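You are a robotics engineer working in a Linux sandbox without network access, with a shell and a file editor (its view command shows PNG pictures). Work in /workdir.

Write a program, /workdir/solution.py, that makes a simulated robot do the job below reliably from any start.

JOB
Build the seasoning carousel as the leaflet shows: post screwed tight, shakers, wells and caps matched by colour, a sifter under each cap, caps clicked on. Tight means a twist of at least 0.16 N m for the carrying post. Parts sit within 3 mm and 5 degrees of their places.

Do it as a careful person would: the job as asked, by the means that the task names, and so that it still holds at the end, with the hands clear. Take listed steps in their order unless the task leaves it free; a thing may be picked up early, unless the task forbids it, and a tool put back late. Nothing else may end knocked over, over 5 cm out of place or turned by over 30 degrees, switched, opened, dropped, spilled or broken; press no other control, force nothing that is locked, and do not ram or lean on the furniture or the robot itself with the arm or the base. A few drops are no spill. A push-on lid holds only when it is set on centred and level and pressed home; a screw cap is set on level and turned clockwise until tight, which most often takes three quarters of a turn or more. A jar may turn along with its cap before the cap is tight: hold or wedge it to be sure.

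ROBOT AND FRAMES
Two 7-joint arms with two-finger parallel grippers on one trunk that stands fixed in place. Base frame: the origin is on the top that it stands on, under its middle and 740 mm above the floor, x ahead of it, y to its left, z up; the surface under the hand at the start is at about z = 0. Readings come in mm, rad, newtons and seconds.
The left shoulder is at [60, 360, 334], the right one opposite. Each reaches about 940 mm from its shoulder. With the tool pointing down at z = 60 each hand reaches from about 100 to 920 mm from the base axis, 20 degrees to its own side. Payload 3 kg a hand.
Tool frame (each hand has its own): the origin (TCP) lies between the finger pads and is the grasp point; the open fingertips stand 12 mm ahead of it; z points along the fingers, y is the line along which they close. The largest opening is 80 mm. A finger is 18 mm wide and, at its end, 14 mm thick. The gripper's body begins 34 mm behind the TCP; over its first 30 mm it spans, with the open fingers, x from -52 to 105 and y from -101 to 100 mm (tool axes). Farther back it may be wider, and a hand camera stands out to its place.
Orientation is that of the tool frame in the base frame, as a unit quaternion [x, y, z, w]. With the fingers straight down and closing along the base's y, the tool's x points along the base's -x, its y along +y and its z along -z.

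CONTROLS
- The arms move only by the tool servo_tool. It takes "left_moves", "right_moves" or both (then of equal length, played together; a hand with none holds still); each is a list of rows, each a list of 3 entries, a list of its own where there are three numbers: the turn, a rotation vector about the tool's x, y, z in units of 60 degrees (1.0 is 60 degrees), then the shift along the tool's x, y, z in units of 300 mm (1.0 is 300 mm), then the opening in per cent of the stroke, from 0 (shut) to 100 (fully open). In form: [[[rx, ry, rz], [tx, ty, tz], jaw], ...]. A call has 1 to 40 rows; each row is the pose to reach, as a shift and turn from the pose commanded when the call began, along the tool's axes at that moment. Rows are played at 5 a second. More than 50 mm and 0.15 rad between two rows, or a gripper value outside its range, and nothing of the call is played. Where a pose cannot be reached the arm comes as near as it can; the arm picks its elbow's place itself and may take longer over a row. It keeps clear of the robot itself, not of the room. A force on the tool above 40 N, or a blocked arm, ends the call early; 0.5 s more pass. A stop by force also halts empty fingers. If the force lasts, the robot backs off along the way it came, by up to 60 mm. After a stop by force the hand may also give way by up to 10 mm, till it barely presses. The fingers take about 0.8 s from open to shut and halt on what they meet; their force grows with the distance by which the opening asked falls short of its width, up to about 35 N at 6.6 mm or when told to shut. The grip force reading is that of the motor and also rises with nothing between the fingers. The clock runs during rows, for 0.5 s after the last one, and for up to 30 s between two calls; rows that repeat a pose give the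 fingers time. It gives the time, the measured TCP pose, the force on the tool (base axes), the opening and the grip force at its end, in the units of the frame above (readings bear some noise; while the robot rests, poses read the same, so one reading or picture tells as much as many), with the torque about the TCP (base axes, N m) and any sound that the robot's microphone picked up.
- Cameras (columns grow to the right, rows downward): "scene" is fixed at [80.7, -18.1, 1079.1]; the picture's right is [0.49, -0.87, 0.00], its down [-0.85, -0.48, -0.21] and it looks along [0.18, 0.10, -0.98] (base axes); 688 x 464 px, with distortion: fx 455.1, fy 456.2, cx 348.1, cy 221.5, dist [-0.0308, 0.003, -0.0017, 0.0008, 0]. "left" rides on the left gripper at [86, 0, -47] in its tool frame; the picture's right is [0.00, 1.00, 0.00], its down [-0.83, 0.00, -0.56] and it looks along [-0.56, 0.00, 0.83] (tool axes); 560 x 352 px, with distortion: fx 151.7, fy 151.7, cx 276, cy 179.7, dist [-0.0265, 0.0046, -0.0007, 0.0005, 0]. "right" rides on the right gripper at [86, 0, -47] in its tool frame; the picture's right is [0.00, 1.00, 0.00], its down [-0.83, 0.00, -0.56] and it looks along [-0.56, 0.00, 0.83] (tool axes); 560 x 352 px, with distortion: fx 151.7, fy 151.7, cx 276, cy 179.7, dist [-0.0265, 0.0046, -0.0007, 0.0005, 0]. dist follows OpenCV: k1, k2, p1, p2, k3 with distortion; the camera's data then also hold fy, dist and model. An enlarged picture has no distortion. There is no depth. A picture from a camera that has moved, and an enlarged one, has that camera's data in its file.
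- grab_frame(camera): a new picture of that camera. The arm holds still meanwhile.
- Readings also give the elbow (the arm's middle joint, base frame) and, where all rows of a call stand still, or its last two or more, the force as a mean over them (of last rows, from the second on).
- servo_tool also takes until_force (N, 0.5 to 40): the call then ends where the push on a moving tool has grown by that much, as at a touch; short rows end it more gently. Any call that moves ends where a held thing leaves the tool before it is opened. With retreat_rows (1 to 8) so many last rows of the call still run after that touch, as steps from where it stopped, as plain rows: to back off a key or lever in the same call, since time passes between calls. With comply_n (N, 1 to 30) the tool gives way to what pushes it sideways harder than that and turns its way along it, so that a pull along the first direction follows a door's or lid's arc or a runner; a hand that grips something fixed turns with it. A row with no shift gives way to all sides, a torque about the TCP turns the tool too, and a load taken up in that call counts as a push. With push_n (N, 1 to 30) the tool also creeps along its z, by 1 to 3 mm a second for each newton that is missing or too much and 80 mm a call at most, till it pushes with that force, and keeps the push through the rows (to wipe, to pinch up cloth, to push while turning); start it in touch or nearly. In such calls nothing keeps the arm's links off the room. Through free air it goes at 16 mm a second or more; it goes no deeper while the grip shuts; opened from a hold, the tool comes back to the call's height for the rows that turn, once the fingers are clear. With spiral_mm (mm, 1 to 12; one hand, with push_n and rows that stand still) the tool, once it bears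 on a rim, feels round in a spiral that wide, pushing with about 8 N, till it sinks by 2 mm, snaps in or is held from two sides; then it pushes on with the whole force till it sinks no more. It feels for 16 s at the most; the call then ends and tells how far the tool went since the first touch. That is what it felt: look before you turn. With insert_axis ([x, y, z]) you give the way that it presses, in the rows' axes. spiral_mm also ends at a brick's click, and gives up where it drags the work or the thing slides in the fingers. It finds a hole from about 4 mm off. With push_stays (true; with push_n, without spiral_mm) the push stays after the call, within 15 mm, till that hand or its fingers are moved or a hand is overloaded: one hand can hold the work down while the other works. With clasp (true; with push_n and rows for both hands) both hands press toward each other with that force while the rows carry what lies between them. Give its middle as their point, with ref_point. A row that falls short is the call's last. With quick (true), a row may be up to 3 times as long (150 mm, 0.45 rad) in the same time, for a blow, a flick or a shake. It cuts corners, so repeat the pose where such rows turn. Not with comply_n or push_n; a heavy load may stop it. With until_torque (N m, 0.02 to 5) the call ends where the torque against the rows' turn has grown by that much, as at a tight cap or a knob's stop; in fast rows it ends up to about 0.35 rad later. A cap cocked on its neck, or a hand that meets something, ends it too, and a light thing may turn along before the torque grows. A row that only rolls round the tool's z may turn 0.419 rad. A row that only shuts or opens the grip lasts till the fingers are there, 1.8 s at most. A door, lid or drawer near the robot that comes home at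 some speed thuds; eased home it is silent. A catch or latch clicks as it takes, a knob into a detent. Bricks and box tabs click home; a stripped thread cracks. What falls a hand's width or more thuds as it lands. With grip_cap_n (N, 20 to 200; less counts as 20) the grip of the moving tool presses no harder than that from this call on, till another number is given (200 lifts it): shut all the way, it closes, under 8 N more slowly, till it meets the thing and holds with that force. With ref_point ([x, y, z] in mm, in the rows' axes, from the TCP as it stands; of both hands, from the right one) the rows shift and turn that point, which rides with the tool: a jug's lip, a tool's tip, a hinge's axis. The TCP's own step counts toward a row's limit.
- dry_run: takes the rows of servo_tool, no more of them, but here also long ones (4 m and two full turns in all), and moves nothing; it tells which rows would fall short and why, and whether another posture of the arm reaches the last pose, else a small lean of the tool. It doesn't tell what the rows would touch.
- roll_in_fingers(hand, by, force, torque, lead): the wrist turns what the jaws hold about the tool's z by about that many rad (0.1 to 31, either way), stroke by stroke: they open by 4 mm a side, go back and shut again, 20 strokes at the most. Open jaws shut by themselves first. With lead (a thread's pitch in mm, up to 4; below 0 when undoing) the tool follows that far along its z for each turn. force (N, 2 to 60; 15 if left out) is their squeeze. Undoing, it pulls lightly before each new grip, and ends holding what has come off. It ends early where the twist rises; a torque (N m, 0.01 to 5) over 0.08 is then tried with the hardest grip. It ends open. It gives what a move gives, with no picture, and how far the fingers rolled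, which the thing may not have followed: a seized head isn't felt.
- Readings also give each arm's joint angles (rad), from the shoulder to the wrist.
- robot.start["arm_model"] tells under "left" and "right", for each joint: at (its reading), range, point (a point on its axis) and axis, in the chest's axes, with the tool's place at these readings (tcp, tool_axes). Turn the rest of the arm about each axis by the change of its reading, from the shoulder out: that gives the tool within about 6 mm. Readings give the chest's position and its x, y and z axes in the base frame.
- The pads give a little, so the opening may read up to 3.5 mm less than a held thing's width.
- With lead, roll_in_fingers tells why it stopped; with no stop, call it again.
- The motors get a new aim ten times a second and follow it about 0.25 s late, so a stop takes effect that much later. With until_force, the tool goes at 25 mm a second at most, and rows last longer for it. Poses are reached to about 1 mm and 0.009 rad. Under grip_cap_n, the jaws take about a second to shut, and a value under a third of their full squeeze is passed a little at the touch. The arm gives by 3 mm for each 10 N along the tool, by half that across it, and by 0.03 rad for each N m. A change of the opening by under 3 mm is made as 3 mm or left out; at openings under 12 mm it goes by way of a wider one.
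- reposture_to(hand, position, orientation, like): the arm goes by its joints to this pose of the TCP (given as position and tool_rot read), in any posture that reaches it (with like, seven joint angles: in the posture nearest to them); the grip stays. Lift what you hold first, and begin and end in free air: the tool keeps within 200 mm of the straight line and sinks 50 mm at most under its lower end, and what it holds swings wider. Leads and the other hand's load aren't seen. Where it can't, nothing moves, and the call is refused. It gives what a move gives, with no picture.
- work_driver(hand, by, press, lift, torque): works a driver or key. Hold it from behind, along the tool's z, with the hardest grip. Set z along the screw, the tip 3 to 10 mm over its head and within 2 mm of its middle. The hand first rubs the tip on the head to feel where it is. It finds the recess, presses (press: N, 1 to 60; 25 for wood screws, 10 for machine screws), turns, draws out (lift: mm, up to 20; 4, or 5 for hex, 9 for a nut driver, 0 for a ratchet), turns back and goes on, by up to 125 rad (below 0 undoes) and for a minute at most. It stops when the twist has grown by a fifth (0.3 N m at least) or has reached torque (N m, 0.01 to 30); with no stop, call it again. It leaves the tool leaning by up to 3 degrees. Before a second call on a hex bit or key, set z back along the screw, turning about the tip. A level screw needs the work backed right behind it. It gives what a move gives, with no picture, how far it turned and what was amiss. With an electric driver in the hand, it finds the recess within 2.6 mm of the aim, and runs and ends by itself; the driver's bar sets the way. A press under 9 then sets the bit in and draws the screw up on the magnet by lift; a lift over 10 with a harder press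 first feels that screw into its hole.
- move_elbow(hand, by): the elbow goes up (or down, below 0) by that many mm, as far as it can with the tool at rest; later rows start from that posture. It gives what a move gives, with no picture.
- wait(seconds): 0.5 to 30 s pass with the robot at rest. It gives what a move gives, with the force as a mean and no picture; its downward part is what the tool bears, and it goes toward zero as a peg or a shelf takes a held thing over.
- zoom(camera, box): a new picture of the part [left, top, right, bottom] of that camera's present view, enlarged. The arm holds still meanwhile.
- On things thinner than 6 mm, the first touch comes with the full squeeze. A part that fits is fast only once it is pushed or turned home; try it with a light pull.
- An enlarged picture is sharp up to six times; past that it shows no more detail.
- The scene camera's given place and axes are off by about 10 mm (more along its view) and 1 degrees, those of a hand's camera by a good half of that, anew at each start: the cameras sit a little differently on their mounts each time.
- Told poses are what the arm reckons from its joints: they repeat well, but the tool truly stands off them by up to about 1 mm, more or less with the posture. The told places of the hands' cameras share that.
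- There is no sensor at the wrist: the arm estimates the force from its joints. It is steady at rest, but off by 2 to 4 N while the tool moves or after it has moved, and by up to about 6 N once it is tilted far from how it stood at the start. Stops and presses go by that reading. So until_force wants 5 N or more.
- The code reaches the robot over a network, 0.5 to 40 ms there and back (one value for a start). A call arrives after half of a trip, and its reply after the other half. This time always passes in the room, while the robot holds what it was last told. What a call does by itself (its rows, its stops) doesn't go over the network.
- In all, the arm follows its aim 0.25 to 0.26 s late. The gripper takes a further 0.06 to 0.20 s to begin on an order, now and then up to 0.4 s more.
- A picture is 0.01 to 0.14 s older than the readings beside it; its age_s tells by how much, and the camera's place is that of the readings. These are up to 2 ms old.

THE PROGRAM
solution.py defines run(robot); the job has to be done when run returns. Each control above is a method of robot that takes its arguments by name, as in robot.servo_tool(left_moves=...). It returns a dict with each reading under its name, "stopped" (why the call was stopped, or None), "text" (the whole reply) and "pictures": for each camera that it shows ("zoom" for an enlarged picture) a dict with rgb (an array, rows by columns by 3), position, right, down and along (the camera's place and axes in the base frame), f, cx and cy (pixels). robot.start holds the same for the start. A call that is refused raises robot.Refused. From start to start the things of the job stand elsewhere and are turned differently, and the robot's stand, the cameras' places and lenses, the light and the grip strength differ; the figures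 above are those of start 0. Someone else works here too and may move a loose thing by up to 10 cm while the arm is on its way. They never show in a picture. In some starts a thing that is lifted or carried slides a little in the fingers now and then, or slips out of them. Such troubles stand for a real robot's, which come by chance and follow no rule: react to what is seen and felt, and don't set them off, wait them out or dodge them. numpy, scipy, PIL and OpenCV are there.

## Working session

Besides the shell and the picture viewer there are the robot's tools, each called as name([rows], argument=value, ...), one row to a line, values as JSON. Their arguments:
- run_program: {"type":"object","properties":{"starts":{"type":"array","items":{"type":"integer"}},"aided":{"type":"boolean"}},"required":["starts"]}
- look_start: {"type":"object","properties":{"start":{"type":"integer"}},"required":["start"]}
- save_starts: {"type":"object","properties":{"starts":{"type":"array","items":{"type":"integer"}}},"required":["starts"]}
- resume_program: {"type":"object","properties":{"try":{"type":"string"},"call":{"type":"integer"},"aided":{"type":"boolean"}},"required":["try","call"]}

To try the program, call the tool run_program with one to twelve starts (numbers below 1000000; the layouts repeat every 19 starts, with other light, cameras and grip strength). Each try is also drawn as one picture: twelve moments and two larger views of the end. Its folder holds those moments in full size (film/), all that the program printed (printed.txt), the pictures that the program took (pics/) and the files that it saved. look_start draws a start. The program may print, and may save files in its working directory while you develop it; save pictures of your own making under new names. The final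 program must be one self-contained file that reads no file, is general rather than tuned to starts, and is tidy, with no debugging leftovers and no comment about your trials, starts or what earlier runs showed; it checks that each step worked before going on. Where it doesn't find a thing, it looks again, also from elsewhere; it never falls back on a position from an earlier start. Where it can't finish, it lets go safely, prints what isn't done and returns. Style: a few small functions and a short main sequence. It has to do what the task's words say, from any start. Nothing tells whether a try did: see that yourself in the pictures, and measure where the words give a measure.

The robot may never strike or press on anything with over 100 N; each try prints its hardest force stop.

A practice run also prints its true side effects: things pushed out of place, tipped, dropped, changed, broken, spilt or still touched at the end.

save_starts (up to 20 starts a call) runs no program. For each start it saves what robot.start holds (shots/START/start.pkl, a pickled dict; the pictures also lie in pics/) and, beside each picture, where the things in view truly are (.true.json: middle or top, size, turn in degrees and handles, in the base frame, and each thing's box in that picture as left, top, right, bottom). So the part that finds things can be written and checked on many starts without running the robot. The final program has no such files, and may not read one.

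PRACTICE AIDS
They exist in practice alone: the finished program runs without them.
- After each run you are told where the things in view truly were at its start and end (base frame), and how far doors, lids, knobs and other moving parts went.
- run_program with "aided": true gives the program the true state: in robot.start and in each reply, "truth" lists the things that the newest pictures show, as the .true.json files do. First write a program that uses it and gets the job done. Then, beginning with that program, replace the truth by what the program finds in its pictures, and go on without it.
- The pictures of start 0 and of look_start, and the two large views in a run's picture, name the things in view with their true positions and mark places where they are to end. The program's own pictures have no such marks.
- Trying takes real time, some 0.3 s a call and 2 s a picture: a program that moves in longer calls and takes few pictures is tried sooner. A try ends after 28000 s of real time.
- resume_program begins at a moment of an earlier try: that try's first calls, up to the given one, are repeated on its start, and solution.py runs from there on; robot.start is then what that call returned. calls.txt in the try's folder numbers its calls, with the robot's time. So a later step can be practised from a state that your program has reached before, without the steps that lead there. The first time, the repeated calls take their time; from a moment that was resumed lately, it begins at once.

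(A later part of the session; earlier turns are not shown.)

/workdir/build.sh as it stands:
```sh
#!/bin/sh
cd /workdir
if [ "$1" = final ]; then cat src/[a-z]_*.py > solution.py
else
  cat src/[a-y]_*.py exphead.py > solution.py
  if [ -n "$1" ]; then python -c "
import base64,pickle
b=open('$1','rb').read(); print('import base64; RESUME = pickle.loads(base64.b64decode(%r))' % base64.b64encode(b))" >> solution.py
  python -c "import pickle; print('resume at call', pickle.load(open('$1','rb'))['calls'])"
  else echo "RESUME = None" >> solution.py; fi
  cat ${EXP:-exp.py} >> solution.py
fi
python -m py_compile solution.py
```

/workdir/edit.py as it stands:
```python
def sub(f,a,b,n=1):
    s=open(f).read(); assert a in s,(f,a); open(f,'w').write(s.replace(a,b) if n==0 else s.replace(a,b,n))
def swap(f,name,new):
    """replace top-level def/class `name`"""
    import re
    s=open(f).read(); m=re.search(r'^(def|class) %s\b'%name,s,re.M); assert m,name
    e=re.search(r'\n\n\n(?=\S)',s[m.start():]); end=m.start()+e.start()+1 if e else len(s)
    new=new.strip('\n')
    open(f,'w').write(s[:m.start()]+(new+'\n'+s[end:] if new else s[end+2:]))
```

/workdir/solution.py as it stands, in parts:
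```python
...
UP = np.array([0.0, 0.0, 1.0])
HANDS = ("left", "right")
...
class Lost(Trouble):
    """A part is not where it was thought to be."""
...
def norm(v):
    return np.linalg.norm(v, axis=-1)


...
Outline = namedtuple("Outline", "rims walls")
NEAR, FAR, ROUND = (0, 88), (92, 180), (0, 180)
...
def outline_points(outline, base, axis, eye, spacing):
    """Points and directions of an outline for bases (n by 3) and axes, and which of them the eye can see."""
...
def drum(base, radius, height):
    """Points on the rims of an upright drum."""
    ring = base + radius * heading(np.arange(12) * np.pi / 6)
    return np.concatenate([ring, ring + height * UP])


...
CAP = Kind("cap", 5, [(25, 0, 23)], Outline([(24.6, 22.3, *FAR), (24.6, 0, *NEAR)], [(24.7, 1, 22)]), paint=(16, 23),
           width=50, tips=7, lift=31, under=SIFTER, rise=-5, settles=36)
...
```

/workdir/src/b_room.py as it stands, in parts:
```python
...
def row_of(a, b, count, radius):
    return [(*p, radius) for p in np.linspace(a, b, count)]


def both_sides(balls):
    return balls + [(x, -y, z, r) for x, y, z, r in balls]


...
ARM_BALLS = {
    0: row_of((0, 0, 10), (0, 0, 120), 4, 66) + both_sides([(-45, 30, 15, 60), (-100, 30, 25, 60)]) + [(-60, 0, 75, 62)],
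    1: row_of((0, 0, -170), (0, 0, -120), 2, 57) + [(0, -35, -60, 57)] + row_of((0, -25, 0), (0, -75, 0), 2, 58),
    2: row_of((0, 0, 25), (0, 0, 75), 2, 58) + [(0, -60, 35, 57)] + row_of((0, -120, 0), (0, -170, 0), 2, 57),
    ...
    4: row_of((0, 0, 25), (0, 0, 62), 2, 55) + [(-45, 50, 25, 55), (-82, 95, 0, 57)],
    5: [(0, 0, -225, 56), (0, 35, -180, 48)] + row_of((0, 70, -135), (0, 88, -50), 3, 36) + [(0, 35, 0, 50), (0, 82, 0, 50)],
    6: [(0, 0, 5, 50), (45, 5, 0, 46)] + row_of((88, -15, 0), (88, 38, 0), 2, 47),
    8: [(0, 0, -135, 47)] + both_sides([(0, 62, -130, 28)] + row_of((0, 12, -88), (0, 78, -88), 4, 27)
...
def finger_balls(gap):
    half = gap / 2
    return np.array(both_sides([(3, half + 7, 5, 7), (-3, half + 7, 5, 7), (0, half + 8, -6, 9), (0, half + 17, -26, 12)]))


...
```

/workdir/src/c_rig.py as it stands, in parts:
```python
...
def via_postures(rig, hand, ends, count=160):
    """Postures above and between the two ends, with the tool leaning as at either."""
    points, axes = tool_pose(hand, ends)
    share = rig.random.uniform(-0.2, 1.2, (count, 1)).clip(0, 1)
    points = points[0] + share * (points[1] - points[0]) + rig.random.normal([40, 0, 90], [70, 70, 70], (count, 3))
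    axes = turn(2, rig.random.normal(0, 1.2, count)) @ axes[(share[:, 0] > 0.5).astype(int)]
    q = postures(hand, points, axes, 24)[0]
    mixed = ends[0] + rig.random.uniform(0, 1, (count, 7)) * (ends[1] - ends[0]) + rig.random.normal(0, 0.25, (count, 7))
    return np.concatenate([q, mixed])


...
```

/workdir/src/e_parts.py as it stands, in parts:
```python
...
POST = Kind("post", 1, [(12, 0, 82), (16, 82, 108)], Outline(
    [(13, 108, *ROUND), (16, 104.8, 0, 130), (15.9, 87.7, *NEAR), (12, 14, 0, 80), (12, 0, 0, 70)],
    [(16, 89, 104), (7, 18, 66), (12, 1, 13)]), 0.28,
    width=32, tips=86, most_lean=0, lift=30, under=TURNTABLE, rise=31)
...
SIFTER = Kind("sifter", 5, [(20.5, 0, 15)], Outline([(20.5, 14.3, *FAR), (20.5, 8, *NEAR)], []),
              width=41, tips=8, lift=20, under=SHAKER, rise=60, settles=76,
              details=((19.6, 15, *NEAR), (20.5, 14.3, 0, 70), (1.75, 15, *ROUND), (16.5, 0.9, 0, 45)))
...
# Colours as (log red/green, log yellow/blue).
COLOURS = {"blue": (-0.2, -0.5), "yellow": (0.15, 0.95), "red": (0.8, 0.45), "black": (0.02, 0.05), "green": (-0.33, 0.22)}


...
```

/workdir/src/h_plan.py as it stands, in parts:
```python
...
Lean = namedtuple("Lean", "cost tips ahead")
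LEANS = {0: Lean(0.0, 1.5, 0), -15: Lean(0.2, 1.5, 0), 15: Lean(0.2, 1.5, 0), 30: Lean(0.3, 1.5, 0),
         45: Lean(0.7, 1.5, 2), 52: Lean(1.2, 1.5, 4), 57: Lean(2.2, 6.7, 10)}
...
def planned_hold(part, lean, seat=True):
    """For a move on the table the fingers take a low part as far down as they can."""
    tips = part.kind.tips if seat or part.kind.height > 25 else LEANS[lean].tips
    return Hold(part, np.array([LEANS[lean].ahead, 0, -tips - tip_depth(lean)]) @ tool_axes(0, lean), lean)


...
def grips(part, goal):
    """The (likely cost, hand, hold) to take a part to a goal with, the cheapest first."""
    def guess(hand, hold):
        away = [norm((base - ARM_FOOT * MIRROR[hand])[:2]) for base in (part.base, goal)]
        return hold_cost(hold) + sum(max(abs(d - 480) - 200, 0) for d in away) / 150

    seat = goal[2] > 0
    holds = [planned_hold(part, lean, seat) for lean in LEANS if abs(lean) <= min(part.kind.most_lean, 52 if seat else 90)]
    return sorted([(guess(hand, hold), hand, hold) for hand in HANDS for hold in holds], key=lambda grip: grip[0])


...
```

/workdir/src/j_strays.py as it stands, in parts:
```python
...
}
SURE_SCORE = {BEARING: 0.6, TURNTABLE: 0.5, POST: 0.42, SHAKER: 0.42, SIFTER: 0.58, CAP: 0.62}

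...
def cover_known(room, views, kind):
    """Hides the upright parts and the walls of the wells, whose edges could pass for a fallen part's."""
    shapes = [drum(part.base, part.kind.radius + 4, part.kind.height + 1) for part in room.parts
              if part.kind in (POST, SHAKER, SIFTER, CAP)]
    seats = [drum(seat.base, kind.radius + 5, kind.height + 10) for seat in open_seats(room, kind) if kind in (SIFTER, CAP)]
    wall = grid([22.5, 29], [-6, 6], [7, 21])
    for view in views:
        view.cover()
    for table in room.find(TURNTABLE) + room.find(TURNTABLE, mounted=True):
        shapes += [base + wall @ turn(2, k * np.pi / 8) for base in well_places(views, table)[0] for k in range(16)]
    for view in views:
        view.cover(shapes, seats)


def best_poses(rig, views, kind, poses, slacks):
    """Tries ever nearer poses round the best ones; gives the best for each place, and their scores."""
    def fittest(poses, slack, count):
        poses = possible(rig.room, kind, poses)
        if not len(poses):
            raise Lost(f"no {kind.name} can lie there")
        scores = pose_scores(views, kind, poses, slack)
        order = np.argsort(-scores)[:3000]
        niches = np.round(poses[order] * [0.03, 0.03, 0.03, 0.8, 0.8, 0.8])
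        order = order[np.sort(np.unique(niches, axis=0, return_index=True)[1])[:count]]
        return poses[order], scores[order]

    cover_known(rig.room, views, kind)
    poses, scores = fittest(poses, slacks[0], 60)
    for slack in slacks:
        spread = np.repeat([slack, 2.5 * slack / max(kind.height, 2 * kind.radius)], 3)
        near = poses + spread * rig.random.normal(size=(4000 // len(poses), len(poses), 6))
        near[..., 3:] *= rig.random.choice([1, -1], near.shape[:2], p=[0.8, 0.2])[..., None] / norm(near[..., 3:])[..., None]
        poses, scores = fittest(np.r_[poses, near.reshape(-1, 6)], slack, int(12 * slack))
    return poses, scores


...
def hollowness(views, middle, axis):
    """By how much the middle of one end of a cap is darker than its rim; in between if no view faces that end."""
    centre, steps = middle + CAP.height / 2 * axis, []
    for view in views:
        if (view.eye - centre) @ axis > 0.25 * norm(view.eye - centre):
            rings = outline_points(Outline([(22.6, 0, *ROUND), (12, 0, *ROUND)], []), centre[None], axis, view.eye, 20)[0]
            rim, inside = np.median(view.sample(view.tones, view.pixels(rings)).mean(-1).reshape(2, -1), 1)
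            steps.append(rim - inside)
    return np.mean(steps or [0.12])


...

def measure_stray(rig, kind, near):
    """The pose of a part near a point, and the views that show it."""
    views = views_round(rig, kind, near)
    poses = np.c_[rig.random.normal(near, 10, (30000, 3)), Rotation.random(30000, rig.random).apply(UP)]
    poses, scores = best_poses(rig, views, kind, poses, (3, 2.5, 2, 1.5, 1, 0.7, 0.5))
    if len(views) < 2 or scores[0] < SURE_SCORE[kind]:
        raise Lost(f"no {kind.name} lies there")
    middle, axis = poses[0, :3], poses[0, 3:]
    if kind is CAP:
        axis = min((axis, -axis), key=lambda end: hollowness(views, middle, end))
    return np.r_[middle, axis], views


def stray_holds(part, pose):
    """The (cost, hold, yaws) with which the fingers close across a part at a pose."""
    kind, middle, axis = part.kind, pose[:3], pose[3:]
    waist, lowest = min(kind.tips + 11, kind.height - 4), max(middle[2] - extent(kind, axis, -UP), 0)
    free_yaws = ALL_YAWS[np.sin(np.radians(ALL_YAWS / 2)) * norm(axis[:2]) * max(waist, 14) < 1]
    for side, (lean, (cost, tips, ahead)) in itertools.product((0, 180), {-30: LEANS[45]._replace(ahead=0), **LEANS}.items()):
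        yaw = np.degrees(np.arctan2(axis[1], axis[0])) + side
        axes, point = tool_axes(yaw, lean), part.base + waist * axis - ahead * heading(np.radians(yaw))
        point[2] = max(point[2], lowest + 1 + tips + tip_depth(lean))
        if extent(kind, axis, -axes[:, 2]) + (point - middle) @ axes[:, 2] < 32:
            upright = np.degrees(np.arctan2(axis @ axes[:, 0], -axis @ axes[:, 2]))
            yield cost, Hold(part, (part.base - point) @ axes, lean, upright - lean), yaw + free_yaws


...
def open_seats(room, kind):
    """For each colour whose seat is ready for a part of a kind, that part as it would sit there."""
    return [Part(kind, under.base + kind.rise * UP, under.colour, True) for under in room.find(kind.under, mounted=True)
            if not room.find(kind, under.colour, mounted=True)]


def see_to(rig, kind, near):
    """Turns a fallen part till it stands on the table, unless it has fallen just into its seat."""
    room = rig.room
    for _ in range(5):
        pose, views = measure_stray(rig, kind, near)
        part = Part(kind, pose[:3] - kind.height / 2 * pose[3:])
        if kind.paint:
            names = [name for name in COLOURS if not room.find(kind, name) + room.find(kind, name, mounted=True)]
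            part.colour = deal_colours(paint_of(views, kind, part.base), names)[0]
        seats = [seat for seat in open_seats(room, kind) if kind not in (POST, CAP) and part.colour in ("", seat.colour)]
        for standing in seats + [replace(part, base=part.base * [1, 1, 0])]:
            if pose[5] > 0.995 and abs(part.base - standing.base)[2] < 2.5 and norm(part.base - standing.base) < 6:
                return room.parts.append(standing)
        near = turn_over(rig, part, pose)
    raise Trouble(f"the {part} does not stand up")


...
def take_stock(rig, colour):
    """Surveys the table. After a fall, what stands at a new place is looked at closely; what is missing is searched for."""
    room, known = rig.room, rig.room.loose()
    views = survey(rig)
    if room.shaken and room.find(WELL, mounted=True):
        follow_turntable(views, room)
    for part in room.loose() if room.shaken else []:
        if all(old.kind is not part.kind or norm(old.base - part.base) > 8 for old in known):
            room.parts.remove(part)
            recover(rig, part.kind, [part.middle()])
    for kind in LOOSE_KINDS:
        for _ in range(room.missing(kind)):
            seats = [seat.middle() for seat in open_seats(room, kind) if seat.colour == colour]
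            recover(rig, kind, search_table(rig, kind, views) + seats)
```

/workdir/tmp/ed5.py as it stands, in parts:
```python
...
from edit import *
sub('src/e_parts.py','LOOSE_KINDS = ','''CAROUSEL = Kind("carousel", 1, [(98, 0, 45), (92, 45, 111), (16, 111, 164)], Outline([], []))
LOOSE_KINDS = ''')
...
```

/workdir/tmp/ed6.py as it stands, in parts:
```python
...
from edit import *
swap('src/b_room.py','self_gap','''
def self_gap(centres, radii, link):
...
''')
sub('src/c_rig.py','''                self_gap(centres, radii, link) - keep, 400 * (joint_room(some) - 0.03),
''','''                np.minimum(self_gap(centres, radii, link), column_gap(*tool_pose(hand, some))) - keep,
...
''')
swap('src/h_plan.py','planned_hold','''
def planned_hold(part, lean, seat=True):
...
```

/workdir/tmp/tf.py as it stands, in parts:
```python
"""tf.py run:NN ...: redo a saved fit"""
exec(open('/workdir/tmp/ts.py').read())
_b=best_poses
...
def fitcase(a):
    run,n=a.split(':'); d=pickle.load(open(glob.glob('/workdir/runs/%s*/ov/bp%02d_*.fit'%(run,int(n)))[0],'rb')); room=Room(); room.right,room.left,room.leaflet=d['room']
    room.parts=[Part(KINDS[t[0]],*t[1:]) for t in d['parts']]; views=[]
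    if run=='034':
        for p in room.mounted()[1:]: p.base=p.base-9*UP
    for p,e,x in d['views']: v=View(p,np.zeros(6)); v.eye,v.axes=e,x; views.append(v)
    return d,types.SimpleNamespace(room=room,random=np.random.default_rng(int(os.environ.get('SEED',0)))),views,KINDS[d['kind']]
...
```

```bash
cd /workdir && cat > tmp/p1.py <<'EOF'
import sys; sys.path.insert(0,'/workdir')
from edit import *
f='src/j_strays.py'
swap(f,'measure_stray','''
def measure_stray(rig, kind, near):
    """The pose of a part near a point, and the views that show it."""
    views = views_round(rig, kind, near)
    for _ in range(2):
        poses = np.c_[rig.random.normal(near, 10, (30000, 3)), Rotation.random(30000, rig.random).apply(UP)]
        poses, scores = best_poses(rig, views, kind, poses, (3, 2.5, 2, 1.5, 1, 0.7, 0.5))
        middle, axis = poses[0, :3], poses[0, 3:]
        if norm(middle - near) < 15:
            break
        near = middle
    if len(views) < 2 or scores[0] < SURE_SCORE[kind]:
        raise Lost(f"no {kind.name} lies there")
    if kind is CAP:
        axis = min((axis, -axis), key=lambda end: hollowness(views, middle, end))
    return np.r_[middle, axis], views
''')
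EOF
python tmp/p1.py; ls runs/038_start125/ov/*.fit; cat > tmp/tm.py <<'EOF'
exec(open('/workdir/tmp/tf.py').read().split("if __name__")[0])
d,rig,views,kind=fitcase(sys.argv[1])
def views_round(*a): return views
for seed in range(4):
    rig.random=np.random.default_rng(seed)
    try: p=measure_stray(rig,kind,np.array(eval(sys.argv[2])))[0]; print(p.round(1),R[1][0])
    except Lost as e: print(e,R[0][0],R[1][0])
EOF
python tmp/tm.py 038_start125:2 "[340,-8,20.]"
cat > tmp/lint.py <<'EOF'
import ast,re,collections
s=open('/workdir/solution.py').read(); t=ast.parse(s)
for i,l in enumerate(s.split('\n'),1):
    if len(l)>120: print('long',i,len(l),l.strip()[:60])
    if l!=l.rstrip(): print('trail',i)
loads=collections.Counter([n.id for n in ast.walk(t) if isinstance(n,ast.Name) and isinstance(n.ctx,ast.Load)]+[n.attr for n in ast.walk(t) if isinstance(n,ast.Attribute) and isinstance(n.ctx,ast.Load)])
for n in ast.walk(t):
    if isinstance(n,(ast.FunctionDef,ast.ClassDef)) and not loads[n.name] and not n.name.startswith('__'): print('unused def',n.name)
    if isinstance(n,(ast.Import,ast.ImportFrom)):
        for a in n.names:
            if not loads[a.asname or a.name]: print('unused import',a.name)
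    if isinstance(n,ast.Attribute) and isinstance(n.ctx,ast.Store) and not loads[n.attr]: print('unused attr',n.attr)
for n in t.body:
    if isinstance(n,ast.Assign):
        for m in ast.walk(n):
            if isinstance(m,ast.Name) and isinstance(m.ctx,ast.Store) and not loads[m.id]: print('unused const',m.id)
for f in ast.walk(t):
    if isinstance(f,ast.FunctionDef):
        L={n.id for n in ast.walk(f) if isinstance(n,ast.Name) and isinstance(n.ctx,ast.Load)}
        for n in ast.walk(f):
            if isinstance(n,ast.Name) and isinstance(n.ctx,ast.Store) and n.id not in L and n.id!='_': print('unused local',f.name,n.id)
        for a in f.args.args:
            if a.arg not in L and a.arg!='self': print('unused arg',f.name,a.arg)
        if f.end_lineno-f.lineno>26: print('long function',f.name,f.end_lineno-f.lineno)
print(len(s.split('\n')),'lines')
EOF
./build.sh final && python tmp/lint.py
```

```text
runs/038_start125/ov/bp01_545.fit
runs/038_start125/ov/bp02_584.fit
runs/038_start125/ov/bp03_584.fit
runs/038_start125/ov/bp04_608.fit
runs/038_start125/ov/bp05_627.fit
runs/038_start125/ov/bp06_643.fit
runs/038_start125/ov/bp07_664.fit
runs/038_start125/ov/bp08_759.fit
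[308.1 -32.9   8.1   0.1   0.1   1. ] 0.7175875607170312
[308.8 -32.    7.8  -0.   -0.    1. ] 0.7976952215249801
[308.7 -32.7   7.3  -0.    0.    1. ] 0.7889480887221192
[308.6 -32.2   7.5  -0.   -0.    1. ] 0.7955193099126753
long 178 121 0: row_of((0, 0, 10), (0, 0, 120), 4, 66) + both_sides([(-45
long 183 125 5: [(0, 0, -225, 56), (0, 35, -180, 48)] + row_of((0, 70, -1
long 200 123 return np.array(both_sides([(3, half + 7, 5, 7), (-3, half +
long 426 121 mixed = ends[0] + rig.random.uniform(0, 1, (count, 7)) * (en
long 737 123 COLOURS = {"blue": (-0.2, -0.5), "yellow": (0.15, 0.95), "re
long 1244 123 holds = [planned_hold(part, lean, seat) for lean in LEANS if
long 1654 124 seats = [drum(seat.base, kind.radius + 5, kind.height + 10) 
long 1681 125 near[..., 3:] *= rig.random.choice([1, -1], near.shape[:2], 
long 1707 122 rings = outline_points(Outline([(22.6, 0, *ROUND), (12, 0, *
long 1746 126 for side, (lean, (cost, tips, ahead)) in itertools.product((
long 1814 121 seats = [seat for seat in open_seats(room, kind) if kind not
long 1832 124 """Surveys the table. After a fall, what stands at a new pla
unused const _
long function postures 29
long function fit_outlines 27
1903 lines
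```

```bash
cd /workdir && cat > tmp/p1.py <<'EOF'
import sys; sys.path.insert(0,'/workdir')
from edit import *
b='src/b_room.py'
sub(b,'''    0: row_of((0, 0, 10), (0, 0, 120), 4, 66) + both_sides([(-45, 30, 15, 60), (-100, 30, 25, 60)]) + [(-60, 0, 75, 62)],''',
'''    0: row_of((0, 0, 10), (0, 0, 120), 4, 66) + both_sides([(-45, 30, 15, 60), (-100, 30, 25, 60)])
    + [(-60, 0, 75, 62)],''')
sub(b,'''row_of((0, 70, -135), (0, 88, -50), 3, 36) + [(0, 35, 0, 50), (0, 82, 0, 50)],''','''row_of((0, 70, -135), (0, 88, -50), 3, 36)
    + [(0, 35, 0, 50), (0, 82, 0, 50)],''')
sub(b,'''    half = gap / 2
    return np.array(both_sides([(3, half + 7, 5, 7), (-3, half + 7, 5, 7), (0, half + 8, -6, 9), (0, half + 17, -26, 12)]))''',
'''    y = gap / 2
    return np.array(both_sides([(3, y + 7, 5, 7), (-3, y + 7, 5, 7), (0, y + 8, -6, 9), (0, y + 17, -26, 12)]))''')
sub('src/c_rig.py','''    mixed = ends[0] + rig.random.uniform(0, 1, (count, 7)) * (ends[1] - ends[0]) + rig.random.normal(0, 0.25, (count, 7))
    return np.concatenate([q, mixed])''','''    mixed = ends[0] + rig.random.uniform(0, 1, (count, 7)) * (ends[1] - ends[0])
    return np.concatenate([q, rig.random.normal(mixed, 0.25)])''')
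sub('src/e_parts.py','''"red": (0.8, 0.45), "black": (0.02, 0.05), "green": (-0.33, 0.22)}''','''"red": (0.8, 0.45),
           "black": (0.02, 0.05), "green": (-0.33, 0.22)}''')
sub('src/h_plan.py','''    holds = [planned_hold(part, lean, seat) for lean in LEANS if abs(lean) <= min(part.kind.most_lean, 52 if seat else 90)]
    return sorted([(guess(hand, hold), hand, hold) for hand in HANDS for hold in holds], key=lambda grip: grip[0])''',
'''    most_lean = min(part.kind.most_lean, 52 if seat else 90)
    options = [planned_hold(part, lean, seat) for lean in LEANS if abs(lean) <= most_lean]
    return sorted([(guess(hand, hold), hand, hold) for hand in HANDS for hold in options], key=lambda grip: grip[0])''')
j='src/j_strays.py'
sub(j,'''    seats = [drum(seat.base, kind.radius + 5, kind.height + 10) for seat in open_seats(room, kind) if kind in (SIFTER, CAP)]''',
'''    seats = [drum(seat.base, kind.radius + 5, kind.height + 10) for seat in open_seats(room, kind)
             if kind in (SIFTER, CAP)]''')
sub(j,'''        near[..., 3:] *= rig.random.choice([1, -1], near.shape[:2], p=[0.8, 0.2])[..., None] / norm(near[..., 3:])[..., None]''',
'''        flip = rig.random.choice([1, -1], near.shape[:2], p=[0.8, 0.2])
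        near[..., 3:] *= (flip / norm(near[..., 3:]))[..., None]''')
sub(j,'''    centre, steps = middle + CAP.height / 2 * axis, []
''','''    centre, end, steps = middle + CAP.height / 2 * axis, Outline([(22.6, 0, *ROUND), (12, 0, *ROUND)], []), []
''')
sub(j,'''outline_points(Outline([(22.6, 0, *ROUND), (12, 0, *ROUND)], []), centre[None]''','''outline_points(end, centre[None]''')
sub(j,'''    for side, (lean, (cost, tips, ahead)) in itertools.product((0, 180), {-30: LEANS[45]._replace(ahead=0), **LEANS}.items()):''',
'''    for side, (lean, (cost, tips, ahead)) in itertools.product((0, 180), STRAY_LEANS.items()):''')
sub(j,'''SURE_SCORE = {''','''STRAY_LEANS = {-30: Lean(0.7, 1.5, 0), **LEANS}
SURE_SCORE = {''')
sub(j,'''        seats = [seat for seat in open_seats(room, kind) if kind not in (POST, CAP) and part.colour in ("", seat.colour)]''',
'''        seats = [seat for seat in open_seats(room, kind)
                 if kind not in (POST, CAP) and part.colour in ("", seat.colour)]''')
sub(j,'''    """Surveys the table. After a fall, what stands at a new place is looked at closely; what is missing is searched for."""''',
'''    """Surveys the table and searches for what is missing; after a fall, a part at a new place gets a close look."""''')
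EOF
python tmp/p1.py && ./build.sh final && python tmp/lint.py && rm -rf tmp/src_038 && cp -r src tmp/src_038 && grep -n -i -E "start [0-9]|trial|debug|earlier|TODO|pickle|open\(" solution.py
```

```text
unused const _
long function postures 29
long function fit_outlines 27
1911 lines
```

run_program(starts=[1002,1003,1004,1005,1006,1007])

```text
start 1002: the program ran to its end; ended at 1177 s after 723 calls; force stops 0; side effects: none; picture: runs/039_start1002/film.png
truly, at the start (base frame, mm): thrust bearing middle [322.0, -300.0, 5.0], turned -92.0 degrees; turntable middle [392.0, -127.0, 15.0], turned -74.0 degrees; salt shaker middle [419.0, 314.0, 34.0], turned -125.0 degrees; sifter middle [181.0, 154.0, 8.0], turned -63.0 degrees; sugar shaker middle [423.0, 397.0, 34.0], turned -129.0 degrees; sifter middle [169.0, 220.0, 8.0], turned -90.0 degrees; chilli shaker middle [430.0, 216.0, 34.0], turned -68.0 degrees; sifter middle [153.0, 283.0, 8.0], turned -89.0 degrees; pepper shaker middle [407.0, 479.0, 34.0], turned -103.0 degrees; sifter middle [332.0, 465.0, 8.0], turned -94.0 degrees; cumin shaker middle [337.0, 326.0, 34.0], turned -96.0 degrees; sifter middle [304.0, 556.0, 8.0], turned -90.0 degrees; carrying post middle [395.0, -336.0, 54.0], turned -93.0 degrees; shaker cap middle [122.0, -200.0, 11.0], turned -96.0 degrees; shaker cap middle [207.0, -29.0, 11.0], turned -88.0 degrees; shaker cap middle [135.0, -99.0, 11.0], turned -73.0 degrees
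truly, at the end (base frame, mm): turntable middle [300.0, 91.0, 40.0], turned -56.0 degrees; salt shaker middle [244.0, 52.0, 67.0], turned -165.0 degrees; sugar shaker middle [319.0, 25.0, 67.0], turned -154.0 degrees; chilli shaker middle [367.0, 87.0, 67.0], turned -89.0 degrees; pepper shaker middle [324.0, 155.0, 67.0], turned -98.0 degrees; cumin shaker middle [248.0, 133.0, 67.0], turned 98.0 degrees; carrying post middle [300.0, 91.0, 110.0], turned -30.0 degrees; shaker cap middle [244.0, 52.0, 101.0], turned 121.0 degrees; shaker cap middle [319.0, 25.0, 101.0], turned -67.0 degrees; shaker cap middle [367.0, 87.0, 101.0], turned -66.0 degrees; shaker cap middle [324.0, 155.0, 101.0], turned -71.0 degrees; shaker cap middle [248.0, 133.0, 101.0], turned -54.0 degrees
The carousel is built.

start 1003: the program ran to its end; ended at 1249 s after 754 calls; force stops 0; side effects: none; picture: runs/039_start1003/film.png
truly, at the start (base frame, mm): thrust bearing middle [304.0, -514.0, 5.0], turned -74.0 degrees; turntable middle [399.0, -336.0, 15.0], turned -78.0 degrees; salt shaker middle [410.0, 156.0, 34.0], turned -79.0 degrees; sugar shaker middle [336.0, 369.0, 34.0], turned -84.0 degrees; chilli shaker middle [394.0, 28.0, 34.0], turned -75.0 degrees; sifter middle [342.0, 153.0, 8.0], turned -102.0 degrees; pepper shaker middle [329.0, 226.0, 34.0], turned -64.0 degrees; cumin shaker middle [313.0, 61.0, 34.0], turned -76.0 degrees; carrying post middle [397.0, -534.0, 54.0], turned -81.0 degrees; shaker cap middle [108.0, -478.0, 11.0], turned -100.0 degrees; shaker cap middle [165.0, -227.0, 11.0], turned -111.0 degrees; shaker cap middle [236.0, -315.0, 11.0], turned -91.0 degrees; shaker cap middle [149.0, -569.0, 11.0],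 turned -74.0 degrees; shaker cap middle [237.0, -434.0, 11.0], turned -104.0 degrees; leaflet middle [570.0, 61.0, 133.0], turned -91.0 degrees; carousel foot middle [300.0, -110.0, 34.0], turned -90.0 degrees
truly, at the end (base frame, mm): turntable middle [301.0, -111.0, 40.0], turned -40.0 degrees; salt shaker middle [259.0, -163.0, 67.0], turned -135.0 degrees; sugar shaker middle [337.0, -168.0, 67.0], turned -92.0 degrees; chilli shaker middle [367.0, -95.0, 67.0], turned -51.0 degrees; sifter middle [337.0, -167.0, 101.0], turned -51.0 degrees; pepper shaker middle [307.0, -44.0, 67.0], turned 56.0 degrees; cumin shaker middle [239.0, -85.0, 67.0], turned -76.0 degrees; carrying post middle [301.0, -111.0, 110.0], turned -43.0 degrees; shaker cap middle [259.0, -163.0, 101.0], turned 63.0 degrees; shaker cap middle [337.0, -168.0, 101.0], turned -121.0 degrees; shaker cap middle [367.0, -95.0, 101.0], turned -116.0 degrees; shaker cap middle [307.0, -44.0, 101.0], turned 22.0 degrees; shaker cap middle [239.0, -85.0, 101.0], turned 68.0 degrees
The carousel is built.

start 1004: the program ran to its end; ended at 1300 s after 789 calls; force stops 0; side effects: none; picture: runs/039_start1004/film.png
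truly, at the start (base frame, mm): thrust bearing middle [328.0, -225.0, 5.0], turned -100.0 degrees; turntable middle [435.0, -26.0, 15.0], turned -69.0 degrees; salt shaker middle [346.0, 479.0, 34.0], turned -82.0 degrees; sifter middle [143.0, 228.0, 8.0], turned -112.0 degrees; sugar shaker middle [387.0, 575.0, 34.0], turned -105.0 degrees; sifter middle [231.0, 305.0, 8.0], turned -111.0 degrees; chilli shaker middle [390.0, 327.0, 34.0], turned -69.0 degrees; sifter middle [169.0, 465.0, 8.0], turned -80.0 degrees; pepper shaker middle [312.0, 579.0, 34.0], turned -105.0 degrees; sifter middle [276.0, 481.0, 8.0], turned -73.0 degrees; cumin shaker middle [293.0, 384.0, 34.0], turned -115.0 degrees; sifter middle [142.0, 625.0, 8.0], turned -105.0 degrees; carrying post middle [419.0, -239.0, 54.0], turned -107.0 degrees; shaker cap middle [144.0, -195.0, 11.0], turned -95.0 degrees; shaker cap middle [182.0, 155.0, 11.0], turned -77.0 degrees; shaker cap middle [186.0, 42.0, 11.0], turned -73.0 degrees
truly, at the end (base frame, mm): turntable middle [300.0, 189.0, 40.0], turned -39.0 degrees; salt shaker middle [258.0, 136.0, 67.0], turned -113.0 degrees; sugar shaker middle [337.0, 134.0, 67.0], turned -150.0 degrees; chilli shaker middle [365.0, 207.0, 67.0], turned -69.0 degrees; pepper shaker middle [304.0, 256.0, 67.0], turned -121.0 degrees; cumin shaker middle [238.0, 214.0, 67.0], turned -53.0 degrees; carrying post middle [300.0, 190.0, 110.0], turned -31.0 degrees; shaker cap middle [258.0, 136.0, 101.0], turned 70.0 degrees; shaker cap middle [337.0, 134.0, 101.0], turned 28.0 degrees; shaker cap middle [365.0, 207.0, 101.0], turned -73.0 degrees; shaker cap middle [304.0, 256.0, 101.0], turned -49.0 degrees; shaker cap middle [238.0, 214.0, 101.0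], turned -1.0 degrees
The carousel is built.

start 1005: the program ran to its end; ended at 1425 s after 841 calls; force stops 0; side effects: none; picture: runs/039_start1005/film.png
truly, at the start (base frame, mm): thrust bearing middle [333.0, -511.0, 5.0], turned -84.0 degrees; turntable middle [390.0, -329.0, 15.0], turned -68.0 degrees; salt shaker middle [391.0, 163.0, 34.0], turned -76.0 degrees; sifter middle [183.0, -51.0, 8.0], turned -75.0 degrees; sifter middle [100.0, 59.0, 8.0], turned -109.0 degrees; chilli shaker middle [445.0, -93.0, 34.0], turned -87.0 degrees; sifter middle [168.0, 120.0, 8.0], turned -79.0 degrees; pepper shaker middle [433.0, 268.0, 34.0], turned -67.0 degrees; sifter middle [241.0, 144.0, 8.0], turned -112.0 degrees; cumin shaker middle [383.0, 24.0, 34.0], turned -122.0 degrees; sifter middle [205.0, 233.0, 8.0], turned -57.0 degrees; carrying post middle [416.0, -506.0, 54.0], turned -54.0 degrees; shaker cap middle [186.0, -234.0, 11.0], turned -117.0 degrees; shaker cap middle [187.0, -318.0, 11.0], turned -88.0 degrees; shaker cap middle [161.0, -569.0, 11.0], turned -88.0 degrees; shaker cap middle [215.0, -411.0, 11.0], turned -93.0 degrees
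truly, at the end (base frame, mm): turntable middle [300.0, -109.0, 40.0], turned -55.0 degrees; salt shaker middle [245.0, -147.0, 67.0], turned -142.0 degrees; sugar shaker middle [320.0, -172.0, 67.0], turned -96.0 degrees; chilli shaker middle [368.0, -109.0, 67.0], turned -78.0 degrees; pepper shaker middle [322.0, -44.0, 67.0], turned 33.0 degrees; cumin shaker middle [246.0, -68.0, 67.0], turned -44.0 degrees; sifter middle [246.0, -67.0, 101.0], turned 61.0 degrees; carrying post middle [300.0, -109.0, 110.0], turned 35.0 degrees; shaker cap middle [245.0, -147.0, 101.0], turned -18.0 degrees; shaker cap middle [320.0, -172.0, 101.0], turned 130.0 degrees; shaker cap middle [368.0, -109.0, 101.0], turned -88.0 degrees; shaker cap middle [322.0, -44.0, 101.0], turned -44.0 degrees; shaker cap middle [246.0, -68.0, 101.0], turned 20.0 degrees
The carousel is built.

start 1006: the program ran to its end; ended at 1522 s after 900 calls; force stops 0; side effects: none; picture: runs/039_start1006/film.png
truly, at the start (base frame, mm): thrust bearing middle [328.0, -220.0, 5.0], turned -93.0 degrees; turntable middle [384.0, -27.0, 15.0], turned -68.0 degrees; salt shaker middle [415.0, 449.0, 34.0], turned -58.0 degrees; sifter middle [163.0, 246.0, 8.0], turned -122.0 degrees; sugar shaker middle [373.0, 635.0, 34.0], turned -56.0 degrees; sifter middle [206.0, 377.0, 8.0], turned -61.0 degrees; chilli shaker middle [331.0, 310.0, 34.0], turned -67.0 degrees; sifter middle [303.0, 379.0, 8.0], turned -89.0 degrees; pepper shaker middle [291.0, 533.0, 34.0], turned -83.0 degrees; sifter middle [141.0, 447.0, 8.0], turned -69.0 degrees; cumin shaker middle [438.0, 271.0, 34.0], turned -100.0 degrees; sifter middle [188.0, 523.0, 8.0], turned -112.0 degrees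; carrying post middle [428.0, -201.0, 54.0], turned -70.0 degrees; shaker cap middle [124.0, -83.0, 11.0], turned -99.0 degrees; shaker cap middle [184.0, 164.0, 11.0], turned -84.0 degrees; shaker cap middle [214.0, 34.0, 11.0], turned -66.0 degrees
truly, at the end (base frame, mm): turntable middle [300.0, 190.0, 40.0], turned -52.0 degrees; salt shaker middle [248.0, 149.0, 67.0], turned -118.0 degrees; sugar shaker middle [322.0, 127.0, 67.0], turned -115.0 degrees; chilli shaker middle [368.0, 191.0, 67.0], turned 25.0 degrees; sifter middle [367.0, 191.0, 101.0], turned -88.0 degrees; pepper shaker middle [319.0, 254.0, 67.0], turned -58.0 degrees; cumin shaker middle [244.0, 228.0, 67.0], turned -59.0 degrees; carrying post middle [300.0, 190.0, 110.0], turned 52.0 degrees; shaker cap middle [248.0, 149.0, 101.0], turned 15.0 degrees; shaker cap middle [322.0, 127.0, 101.0], turned 73.0 degrees; shaker cap middle [368.0, 191.0, 101.0], turned 23.0 degrees; shaker cap middle [319.0, 254.0, 101.0], turned -84.0 degrees; shaker cap middle [244.0, 228.0, 101.0], turned -20.0 degrees
The carousel is built.

start 1007: the program ran to its end; ended at 903 s after 484 calls; force stops 0; side effects: none; picture: runs/039_start1007/film.png
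truly, at the start (base frame, mm): thrust bearing middle [306.0, -245.0, 5.0], turned -78.0 degrees; turntable middle [380.0, -25.0, 15.0], turned -70.0 degrees; salt shaker middle [410.0, 364.0, 34.0], turned -75.0 degrees; sifter middle [116.0, 247.0, 8.0], turned -111.0 degrees; sugar shaker middle [315.0, 650.0, 34.0], turned -108.0 degrees; sifter middle [188.0, 262.0, 8.0], turned -74.0 degrees; chilli shaker middle [294.0, 331.0, 34.0], turned -97.0 degrees; sifter middle [167.0, 460.0, 8.0], turned -95.0 degrees; pepper shaker middle [370.0, 579.0, 34.0], turned -92.0 degrees; sifter middle [300.0, 541.0, 8.0], turned -82.0 degrees; cumin shaker middle [292.0, 442.0, 34.0], turned -85.0 degrees; carrying post middle [390.0, -247.0, 54.0], turned -66.0 degrees; shaker cap middle [123.0, -189.0, 11.0], turned -85.0 degrees; shaker cap middle [128.0, 101.0, 11.0], turned -90.0 degrees; shaker cap middle [132.0, -7.0, 11.0], turned -95.0 degrees; shaker cap middle [218.0, -213.0, 11.0], turned -122.0 degrees
truly, at the end (base frame, mm): turntable middle [299.0, 190.0, 40.0], turned -55.0 degrees; salt shaker middle [469.0, 408.0, 23.0], turned -47.0 degrees; sifter middle [460.0, -188.0, 8.0], turned -103.0 degrees; sugar shaker middle [315.0, 650.0, 34.0], turned -108.0 degrees; sifter middle [220.0, 12.0, 8.0], turned 16.0 degrees; chilli shaker middle [294.0, 331.0, 34.0], turned -97.0 degrees; sifter middle [167.0, 460.0, 8.0], turned -95.0 degrees; pepper shaker middle [370.0, 579.0, 34.0], turned -92.0 degrees; sifter middle [300.0, 541.0, 8.0], turned -82.0 degrees; cumin shaker middle [292.0, 442.0, 34.0], turned -85.0 degrees; sifter middle [99.0, 620.0, 8.0], turned -94.0 degrees; carrying post middle [300.0, 190.0, 110.0], turned -5.0 degrees; shaker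 cap middle [123.0, -189.0, 11.0], turned -85.0 degrees; shaker cap middle [128.0, 101.0, 11.0], turned -90.0 degrees; shaker cap middle [132.0, -7.0, 11.0], turned -95.0 degrees; shaker cap middle [218.0, -213.0, 11.0], turned -122.0 degrees
Stopped: no shaker was found. Not fitted: blue shaker, yellow shaker, red shaker, black shaker, green shaker, blue sifter, yellow sifter, red sifter, black sifter, green sifter, blue cap, yellow cap, red cap, black cap, green cap
```

```bash
cd /workdir && ls runs/039_start1007 && ls runs/039_start1007/pics | grep -c png && sed -n 255,330p runs/039_start1007/calls.txt | cut -c1-130; cat tmp/ts.py; ls runs/039_start1007/pics | tail -5
```

```text
calls.txt
film
film.png
pics
printed.txt
solution.py
106
255 491.9 s reposture_to
256 493.6 s reposture_to
257 495.4 s reposture_to
258 496.4 s wait
259 496.4 s zoom
260 500.3 s servo_tool
261 501.3 s wait
262 501.3 s zoom
263 503.8 s servo_tool
264 505.3 s servo_tool
265 506.3 s wait
266 506.3 s zoom
267 508.1 s servo_tool
268 509.3 s servo_tool
269 510.2 s servo_tool
270 512.1 s servo_tool
271 513.9 s reposture_to
272 515.6 s reposture_to
273 517.4 s reposture_to
274 519.1 s reposture_to
275 520.1 s wait
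276 520.1 s zoom
277 521.8 s reposture_to
278 522.9 s wait
279 522.9 s zoom
280 525.1 s reposture_to
281 526.1 s wait
282 526.2 s zoom
283 528.7 s reposture_to
284 530.4 s reposture_to
285 532.9 s reposture_to
286 533.9 s wait
287 533.9 s zoom
288 539.4 s reposture_to
289 541.1 s reposture_to
290 542.8 s reposture_to
291 543.8 s wait
292 543.9 s zoom
293 545.1 s reposture_to
294 546.1 s wait
295 546.1 s zoom
296 547.6 s reposture_to
297 548.6 s wait
298 548.6 s zoom
299 550.2 s reposture_to
300 551.7 s reposture_to
301 554.2 s reposture_to
302 555.9 s reposture_to
303 556.9 s wait
304 556.9 s zoom
305 559.7 s reposture_to
306 560.7 s wait
307 560.7 s zoom
308 568.0 s reposture_to
309 569.7 s reposture_to
310 571.4 s reposture_to
311 572.4 s wait
312 572.4 s zoom
313 574.4 s reposture_to
314 575.4 s wait
315 575.4 s zoom
316 576.9 s reposture_to
317 578.3 s reposture_to
318 579.4 s wait
319 579.4 s zoom
320 611.5 s reposture_to
321 613.4 s reposture_to
322 615.1 s reposture_to
323 616.7 s reposture_to
324 617.7 s wait
325 617.8 s zoom
326 619.4 s reposture_to
327 620.9 s reposture_to
328 622.5 s reposture_to
329 623.5 s wait
330 623.5 s zoom
import sys, os
os.environ['OMP_NUM_THREADS']=os.environ['OPENBLAS_NUM_THREADS']='1'
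import pickle, glob, time, types
for f in sorted(glob.glob('/workdir/src/[a-y]_*.py')): exec(compile(open(f).read(), f, 'exec'))
np.set_printoptions(precision=2, suppress=True, linewidth=200)
KINDS={k.name:k for k in (FOOT,WELL)+LOOSE_KINDS}
def load(f):
    p,e,a=pickle.load(open(f,'rb')); v=View(p,np.zeros(6)); v.eye,v.axes=e,a; return v
def case(run):
    d=glob.glob('/workdir/runs/%s*'%run)[0]; s=pickle.load(open(d+'/end.pkl','rb')); room=Room(); room.right,room.left,room.leaflet=s['room']
    room.parts=[Part(KINDS[t[0]],*t[1:]) for t in s['parts']]
    rig=types.SimpleNamespace(room=room,random=np.random.default_rng(int(os.environ.get('SEED',0))))
    return d,rig,[(KINDS[k],t) for k,t in pickle.load(open(d+'/truth.pkl','rb'))]
def draw(view,kind,pose,text=''):
    im=(255*(view.picture['rgb'][...,::-1]/255.)**0.6).astype(np.uint8)
    p,n,s=outline_pixels(view,TUMBLED[kind],pose[:3]-kind.height/2*pose[3:],pose[3:])
    for u in p[s]:
        if np.abs(u).max()<3000: cv2.circle(im,(int(u[0]*16),int(u[1]*16)),6,(255,0,255),-1,cv2.LINE_AA,4)
    c=view.pixels(pose[:3]).astype(int); im=cv2.copyMakeBorder(im,200,200,200,200,0); r=int(view.scale(pose[:3])*(max(kind.radius,kind.height/2)+14))
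    im=cv2.resize(im[c[1]+200-r:c[1]+200+r,c[0]+200-r:c[0]+200+r],(230,230)); cv2.putText(im,text,(3,14),0,.45,(0,255,255)); return im
def tilt(p): return np.degrees(np.arccos(np.clip(p[5],-1,1)))
520_zoom.png
523_zoom.json
523_zoom.png
530_zoom.json
530_zoom.png
```

View /workdir/runs/039_start1007/film.png

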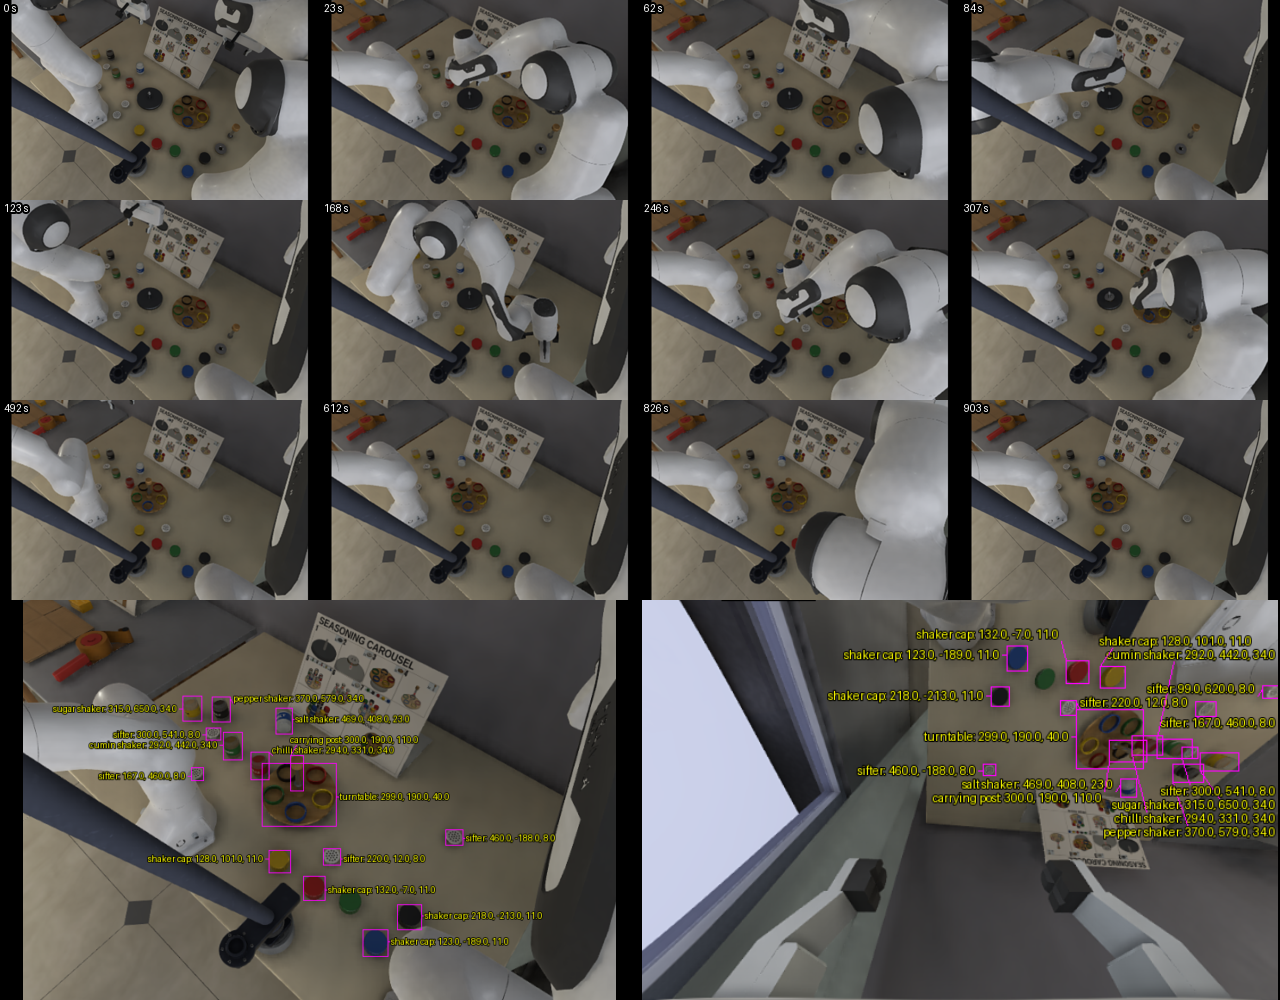

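```bash
cd /workdir && sed -n '330,484p' runs/039_start1007/calls.txt | awk '{printf "%s:%d%s ", $1, $2, substr($4,1,1)} END{print ""}' | fold -w 200; ls runs/039_start1007/pics | grep png | tail -52 | tr '\n' ' '; cat runs/039_start1007/pics/530_zoom.json | head -30
```

```text
330:623z 331:624r 332:625w 333:625z 334:627r 335:629r 336:631r 337:632r 338:634r 339:635w 340:635z 341:640r 342:642r 343:644r 344:646r 345:647w 346:647z 347:649r 348:650w 349:650z 350:651r 351:652w 35
2:652z 353:654r 354:657r 355:658w 356:658z 357:663r 358:665r 359:667r 360:668w 361:668z 362:670r 363:671w 364:671z 365:673r 366:674w 367:674z 368:676r 369:678r 370:679r 371:681r 372:682w 373:682z 374:
684r 375:686r 376:687w 377:687z 378:695r 379:697r 380:699r 381:700w 382:700z 383:702r 384:703w 385:703z 386:704r 387:706r 388:707w 389:707z 390:739r 391:741r 392:743r 393:744r 394:745w 395:745z 396:74
7r 397:749r 398:750r 399:751w 400:751z 401:752r 402:753w 403:754z 404:755r 405:757r 406:759r 407:760r 408:762r 409:763w 410:763z 411:769r 412:770r 413:772r 414:774r 415:775w 416:775z 417:777r 418:778w
 419:778z 420:779r 421:780w 422:780z 423:783r 424:785r 425:786w 426:786z 427:792r 428:793r 429:795r 430:796w 431:796z 432:798r 433:799w 434:799z 435:800r 436:802r 437:803w 438:803z 439:806r 440:807w 4
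41:807z 442:809r 443:811r 444:814r 445:815r 446:816w 447:816z 448:825r 449:827r 450:828r 451:829w 452:829z 453:831r 454:832w 455:832z 456:834r 457:835r 458:836w 459:836z 460:867r 461:869r 462:871r 463
:872r 464:873w 465:873z 466:875r 467:876r 468:878r 469:879w 470:879z 471:880r 472:881w 473:881z 474:883r 475:885r 476:887r 477:888r 478:890r 479:891w 480:891z 481:897r 482:898r 483:900r 484:902r 
288_zoom.png 299_zoom.png 302_zoom.png 306_zoom.png 317_zoom.png 320_zoom.png 323_zoom.png 328_zoom.png 333_zoom.png 336_zoom.png 340_zoom.png 346_zoom.png 349_zoom.png 354_zoom.png 357_zoom.png 362_zoom.png 369_zoom.png 374_zoom.png 377_zoom.png 384_zoom.png 391_zoom.png 394_zoom.png 397_zoom.png 401_zoom.png 406_zoom.png 409_zoom.png 412_zoom.png 419_zoom.png 423_zoom.png 428_zoom.png 431_zoom.png 435_zoom.png 442_zoom.png 447_zoom.png 450_zoom.png 457_zoom.png 463_zoom.png 467_zoom.png 470_zoom.png 474_zoom.png 479_zoom.png 482_zoom.png 486_zoom.png 489_zoom.png 495_zoom.png 501_zoom.png 504_zoom.png 508_zoom.png 515_zoom.png 520_zoom.png 523_zoom.png 530_zoom.png {"position": [556.6, 384.3, 244.6], "right": [-0.2581, -0.9661, 0.0056], "down": [-0.7987, 0.2167, 0.5614], "along": [-0.5436, 0.1404, -0.8275], "f": 441.3, "cx": 281.6, "cy": 272.9, "age_s": 0.028}
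```

```bash
cd /workdir && python - <<'EOF'
import cv2,glob,numpy as np
fs=sorted(glob.glob('runs/039_start1007/pics/*_zoom.png'))
sel=fs[-36:-32]+fs[-20:-16]+fs[-4:]
ims=[]
for f in sel:
    im=cv2.imread(f); im=(255*(im/255.)**0.6).astype(np.uint8); im=cv2.resize(im,(320,300)); cv2.putText(im,f[-12:-9],(3,14),0,.5,(0,255,255)); ims.append(im)
cv2.imwrite('tmp/m.png',np.vstack([np.hstack(ims[i:i+4]) for i in range(0,12,4)]))
EOF
sed -n '205,256p' runs/039_start1007/calls.txt | awk '{printf "%s:%d%s ", $1, $2, substr($4,1,2)} END{print ""}' | fold -w 200
```

```text
205:311zo 206:314se 207:320se 208:322wa 209:322zo 210:323se 211:325se 212:326se 213:327wa 214:327zo 215:329se 216:331re 217:333re 218:335re 219:336re 220:337wa 221:337zo 222:341se 223:342wa 224:342zo 
225:344se 226:345se 227:346wa 228:346zo 229:348se 230:349se 231:351re 232:352re 233:353wa 234:354zo 235:355wa 236:355zo 237:358se 238:362se 239:429ro 240:466ro 241:467wa 242:467zo 243:469se 244:470se 
245:475se 246:477se 247:478re 248:479wa 249:479zo 250:483re 251:484re 252:486re 253:488re 254:490re 255:491re 256:493re 
```

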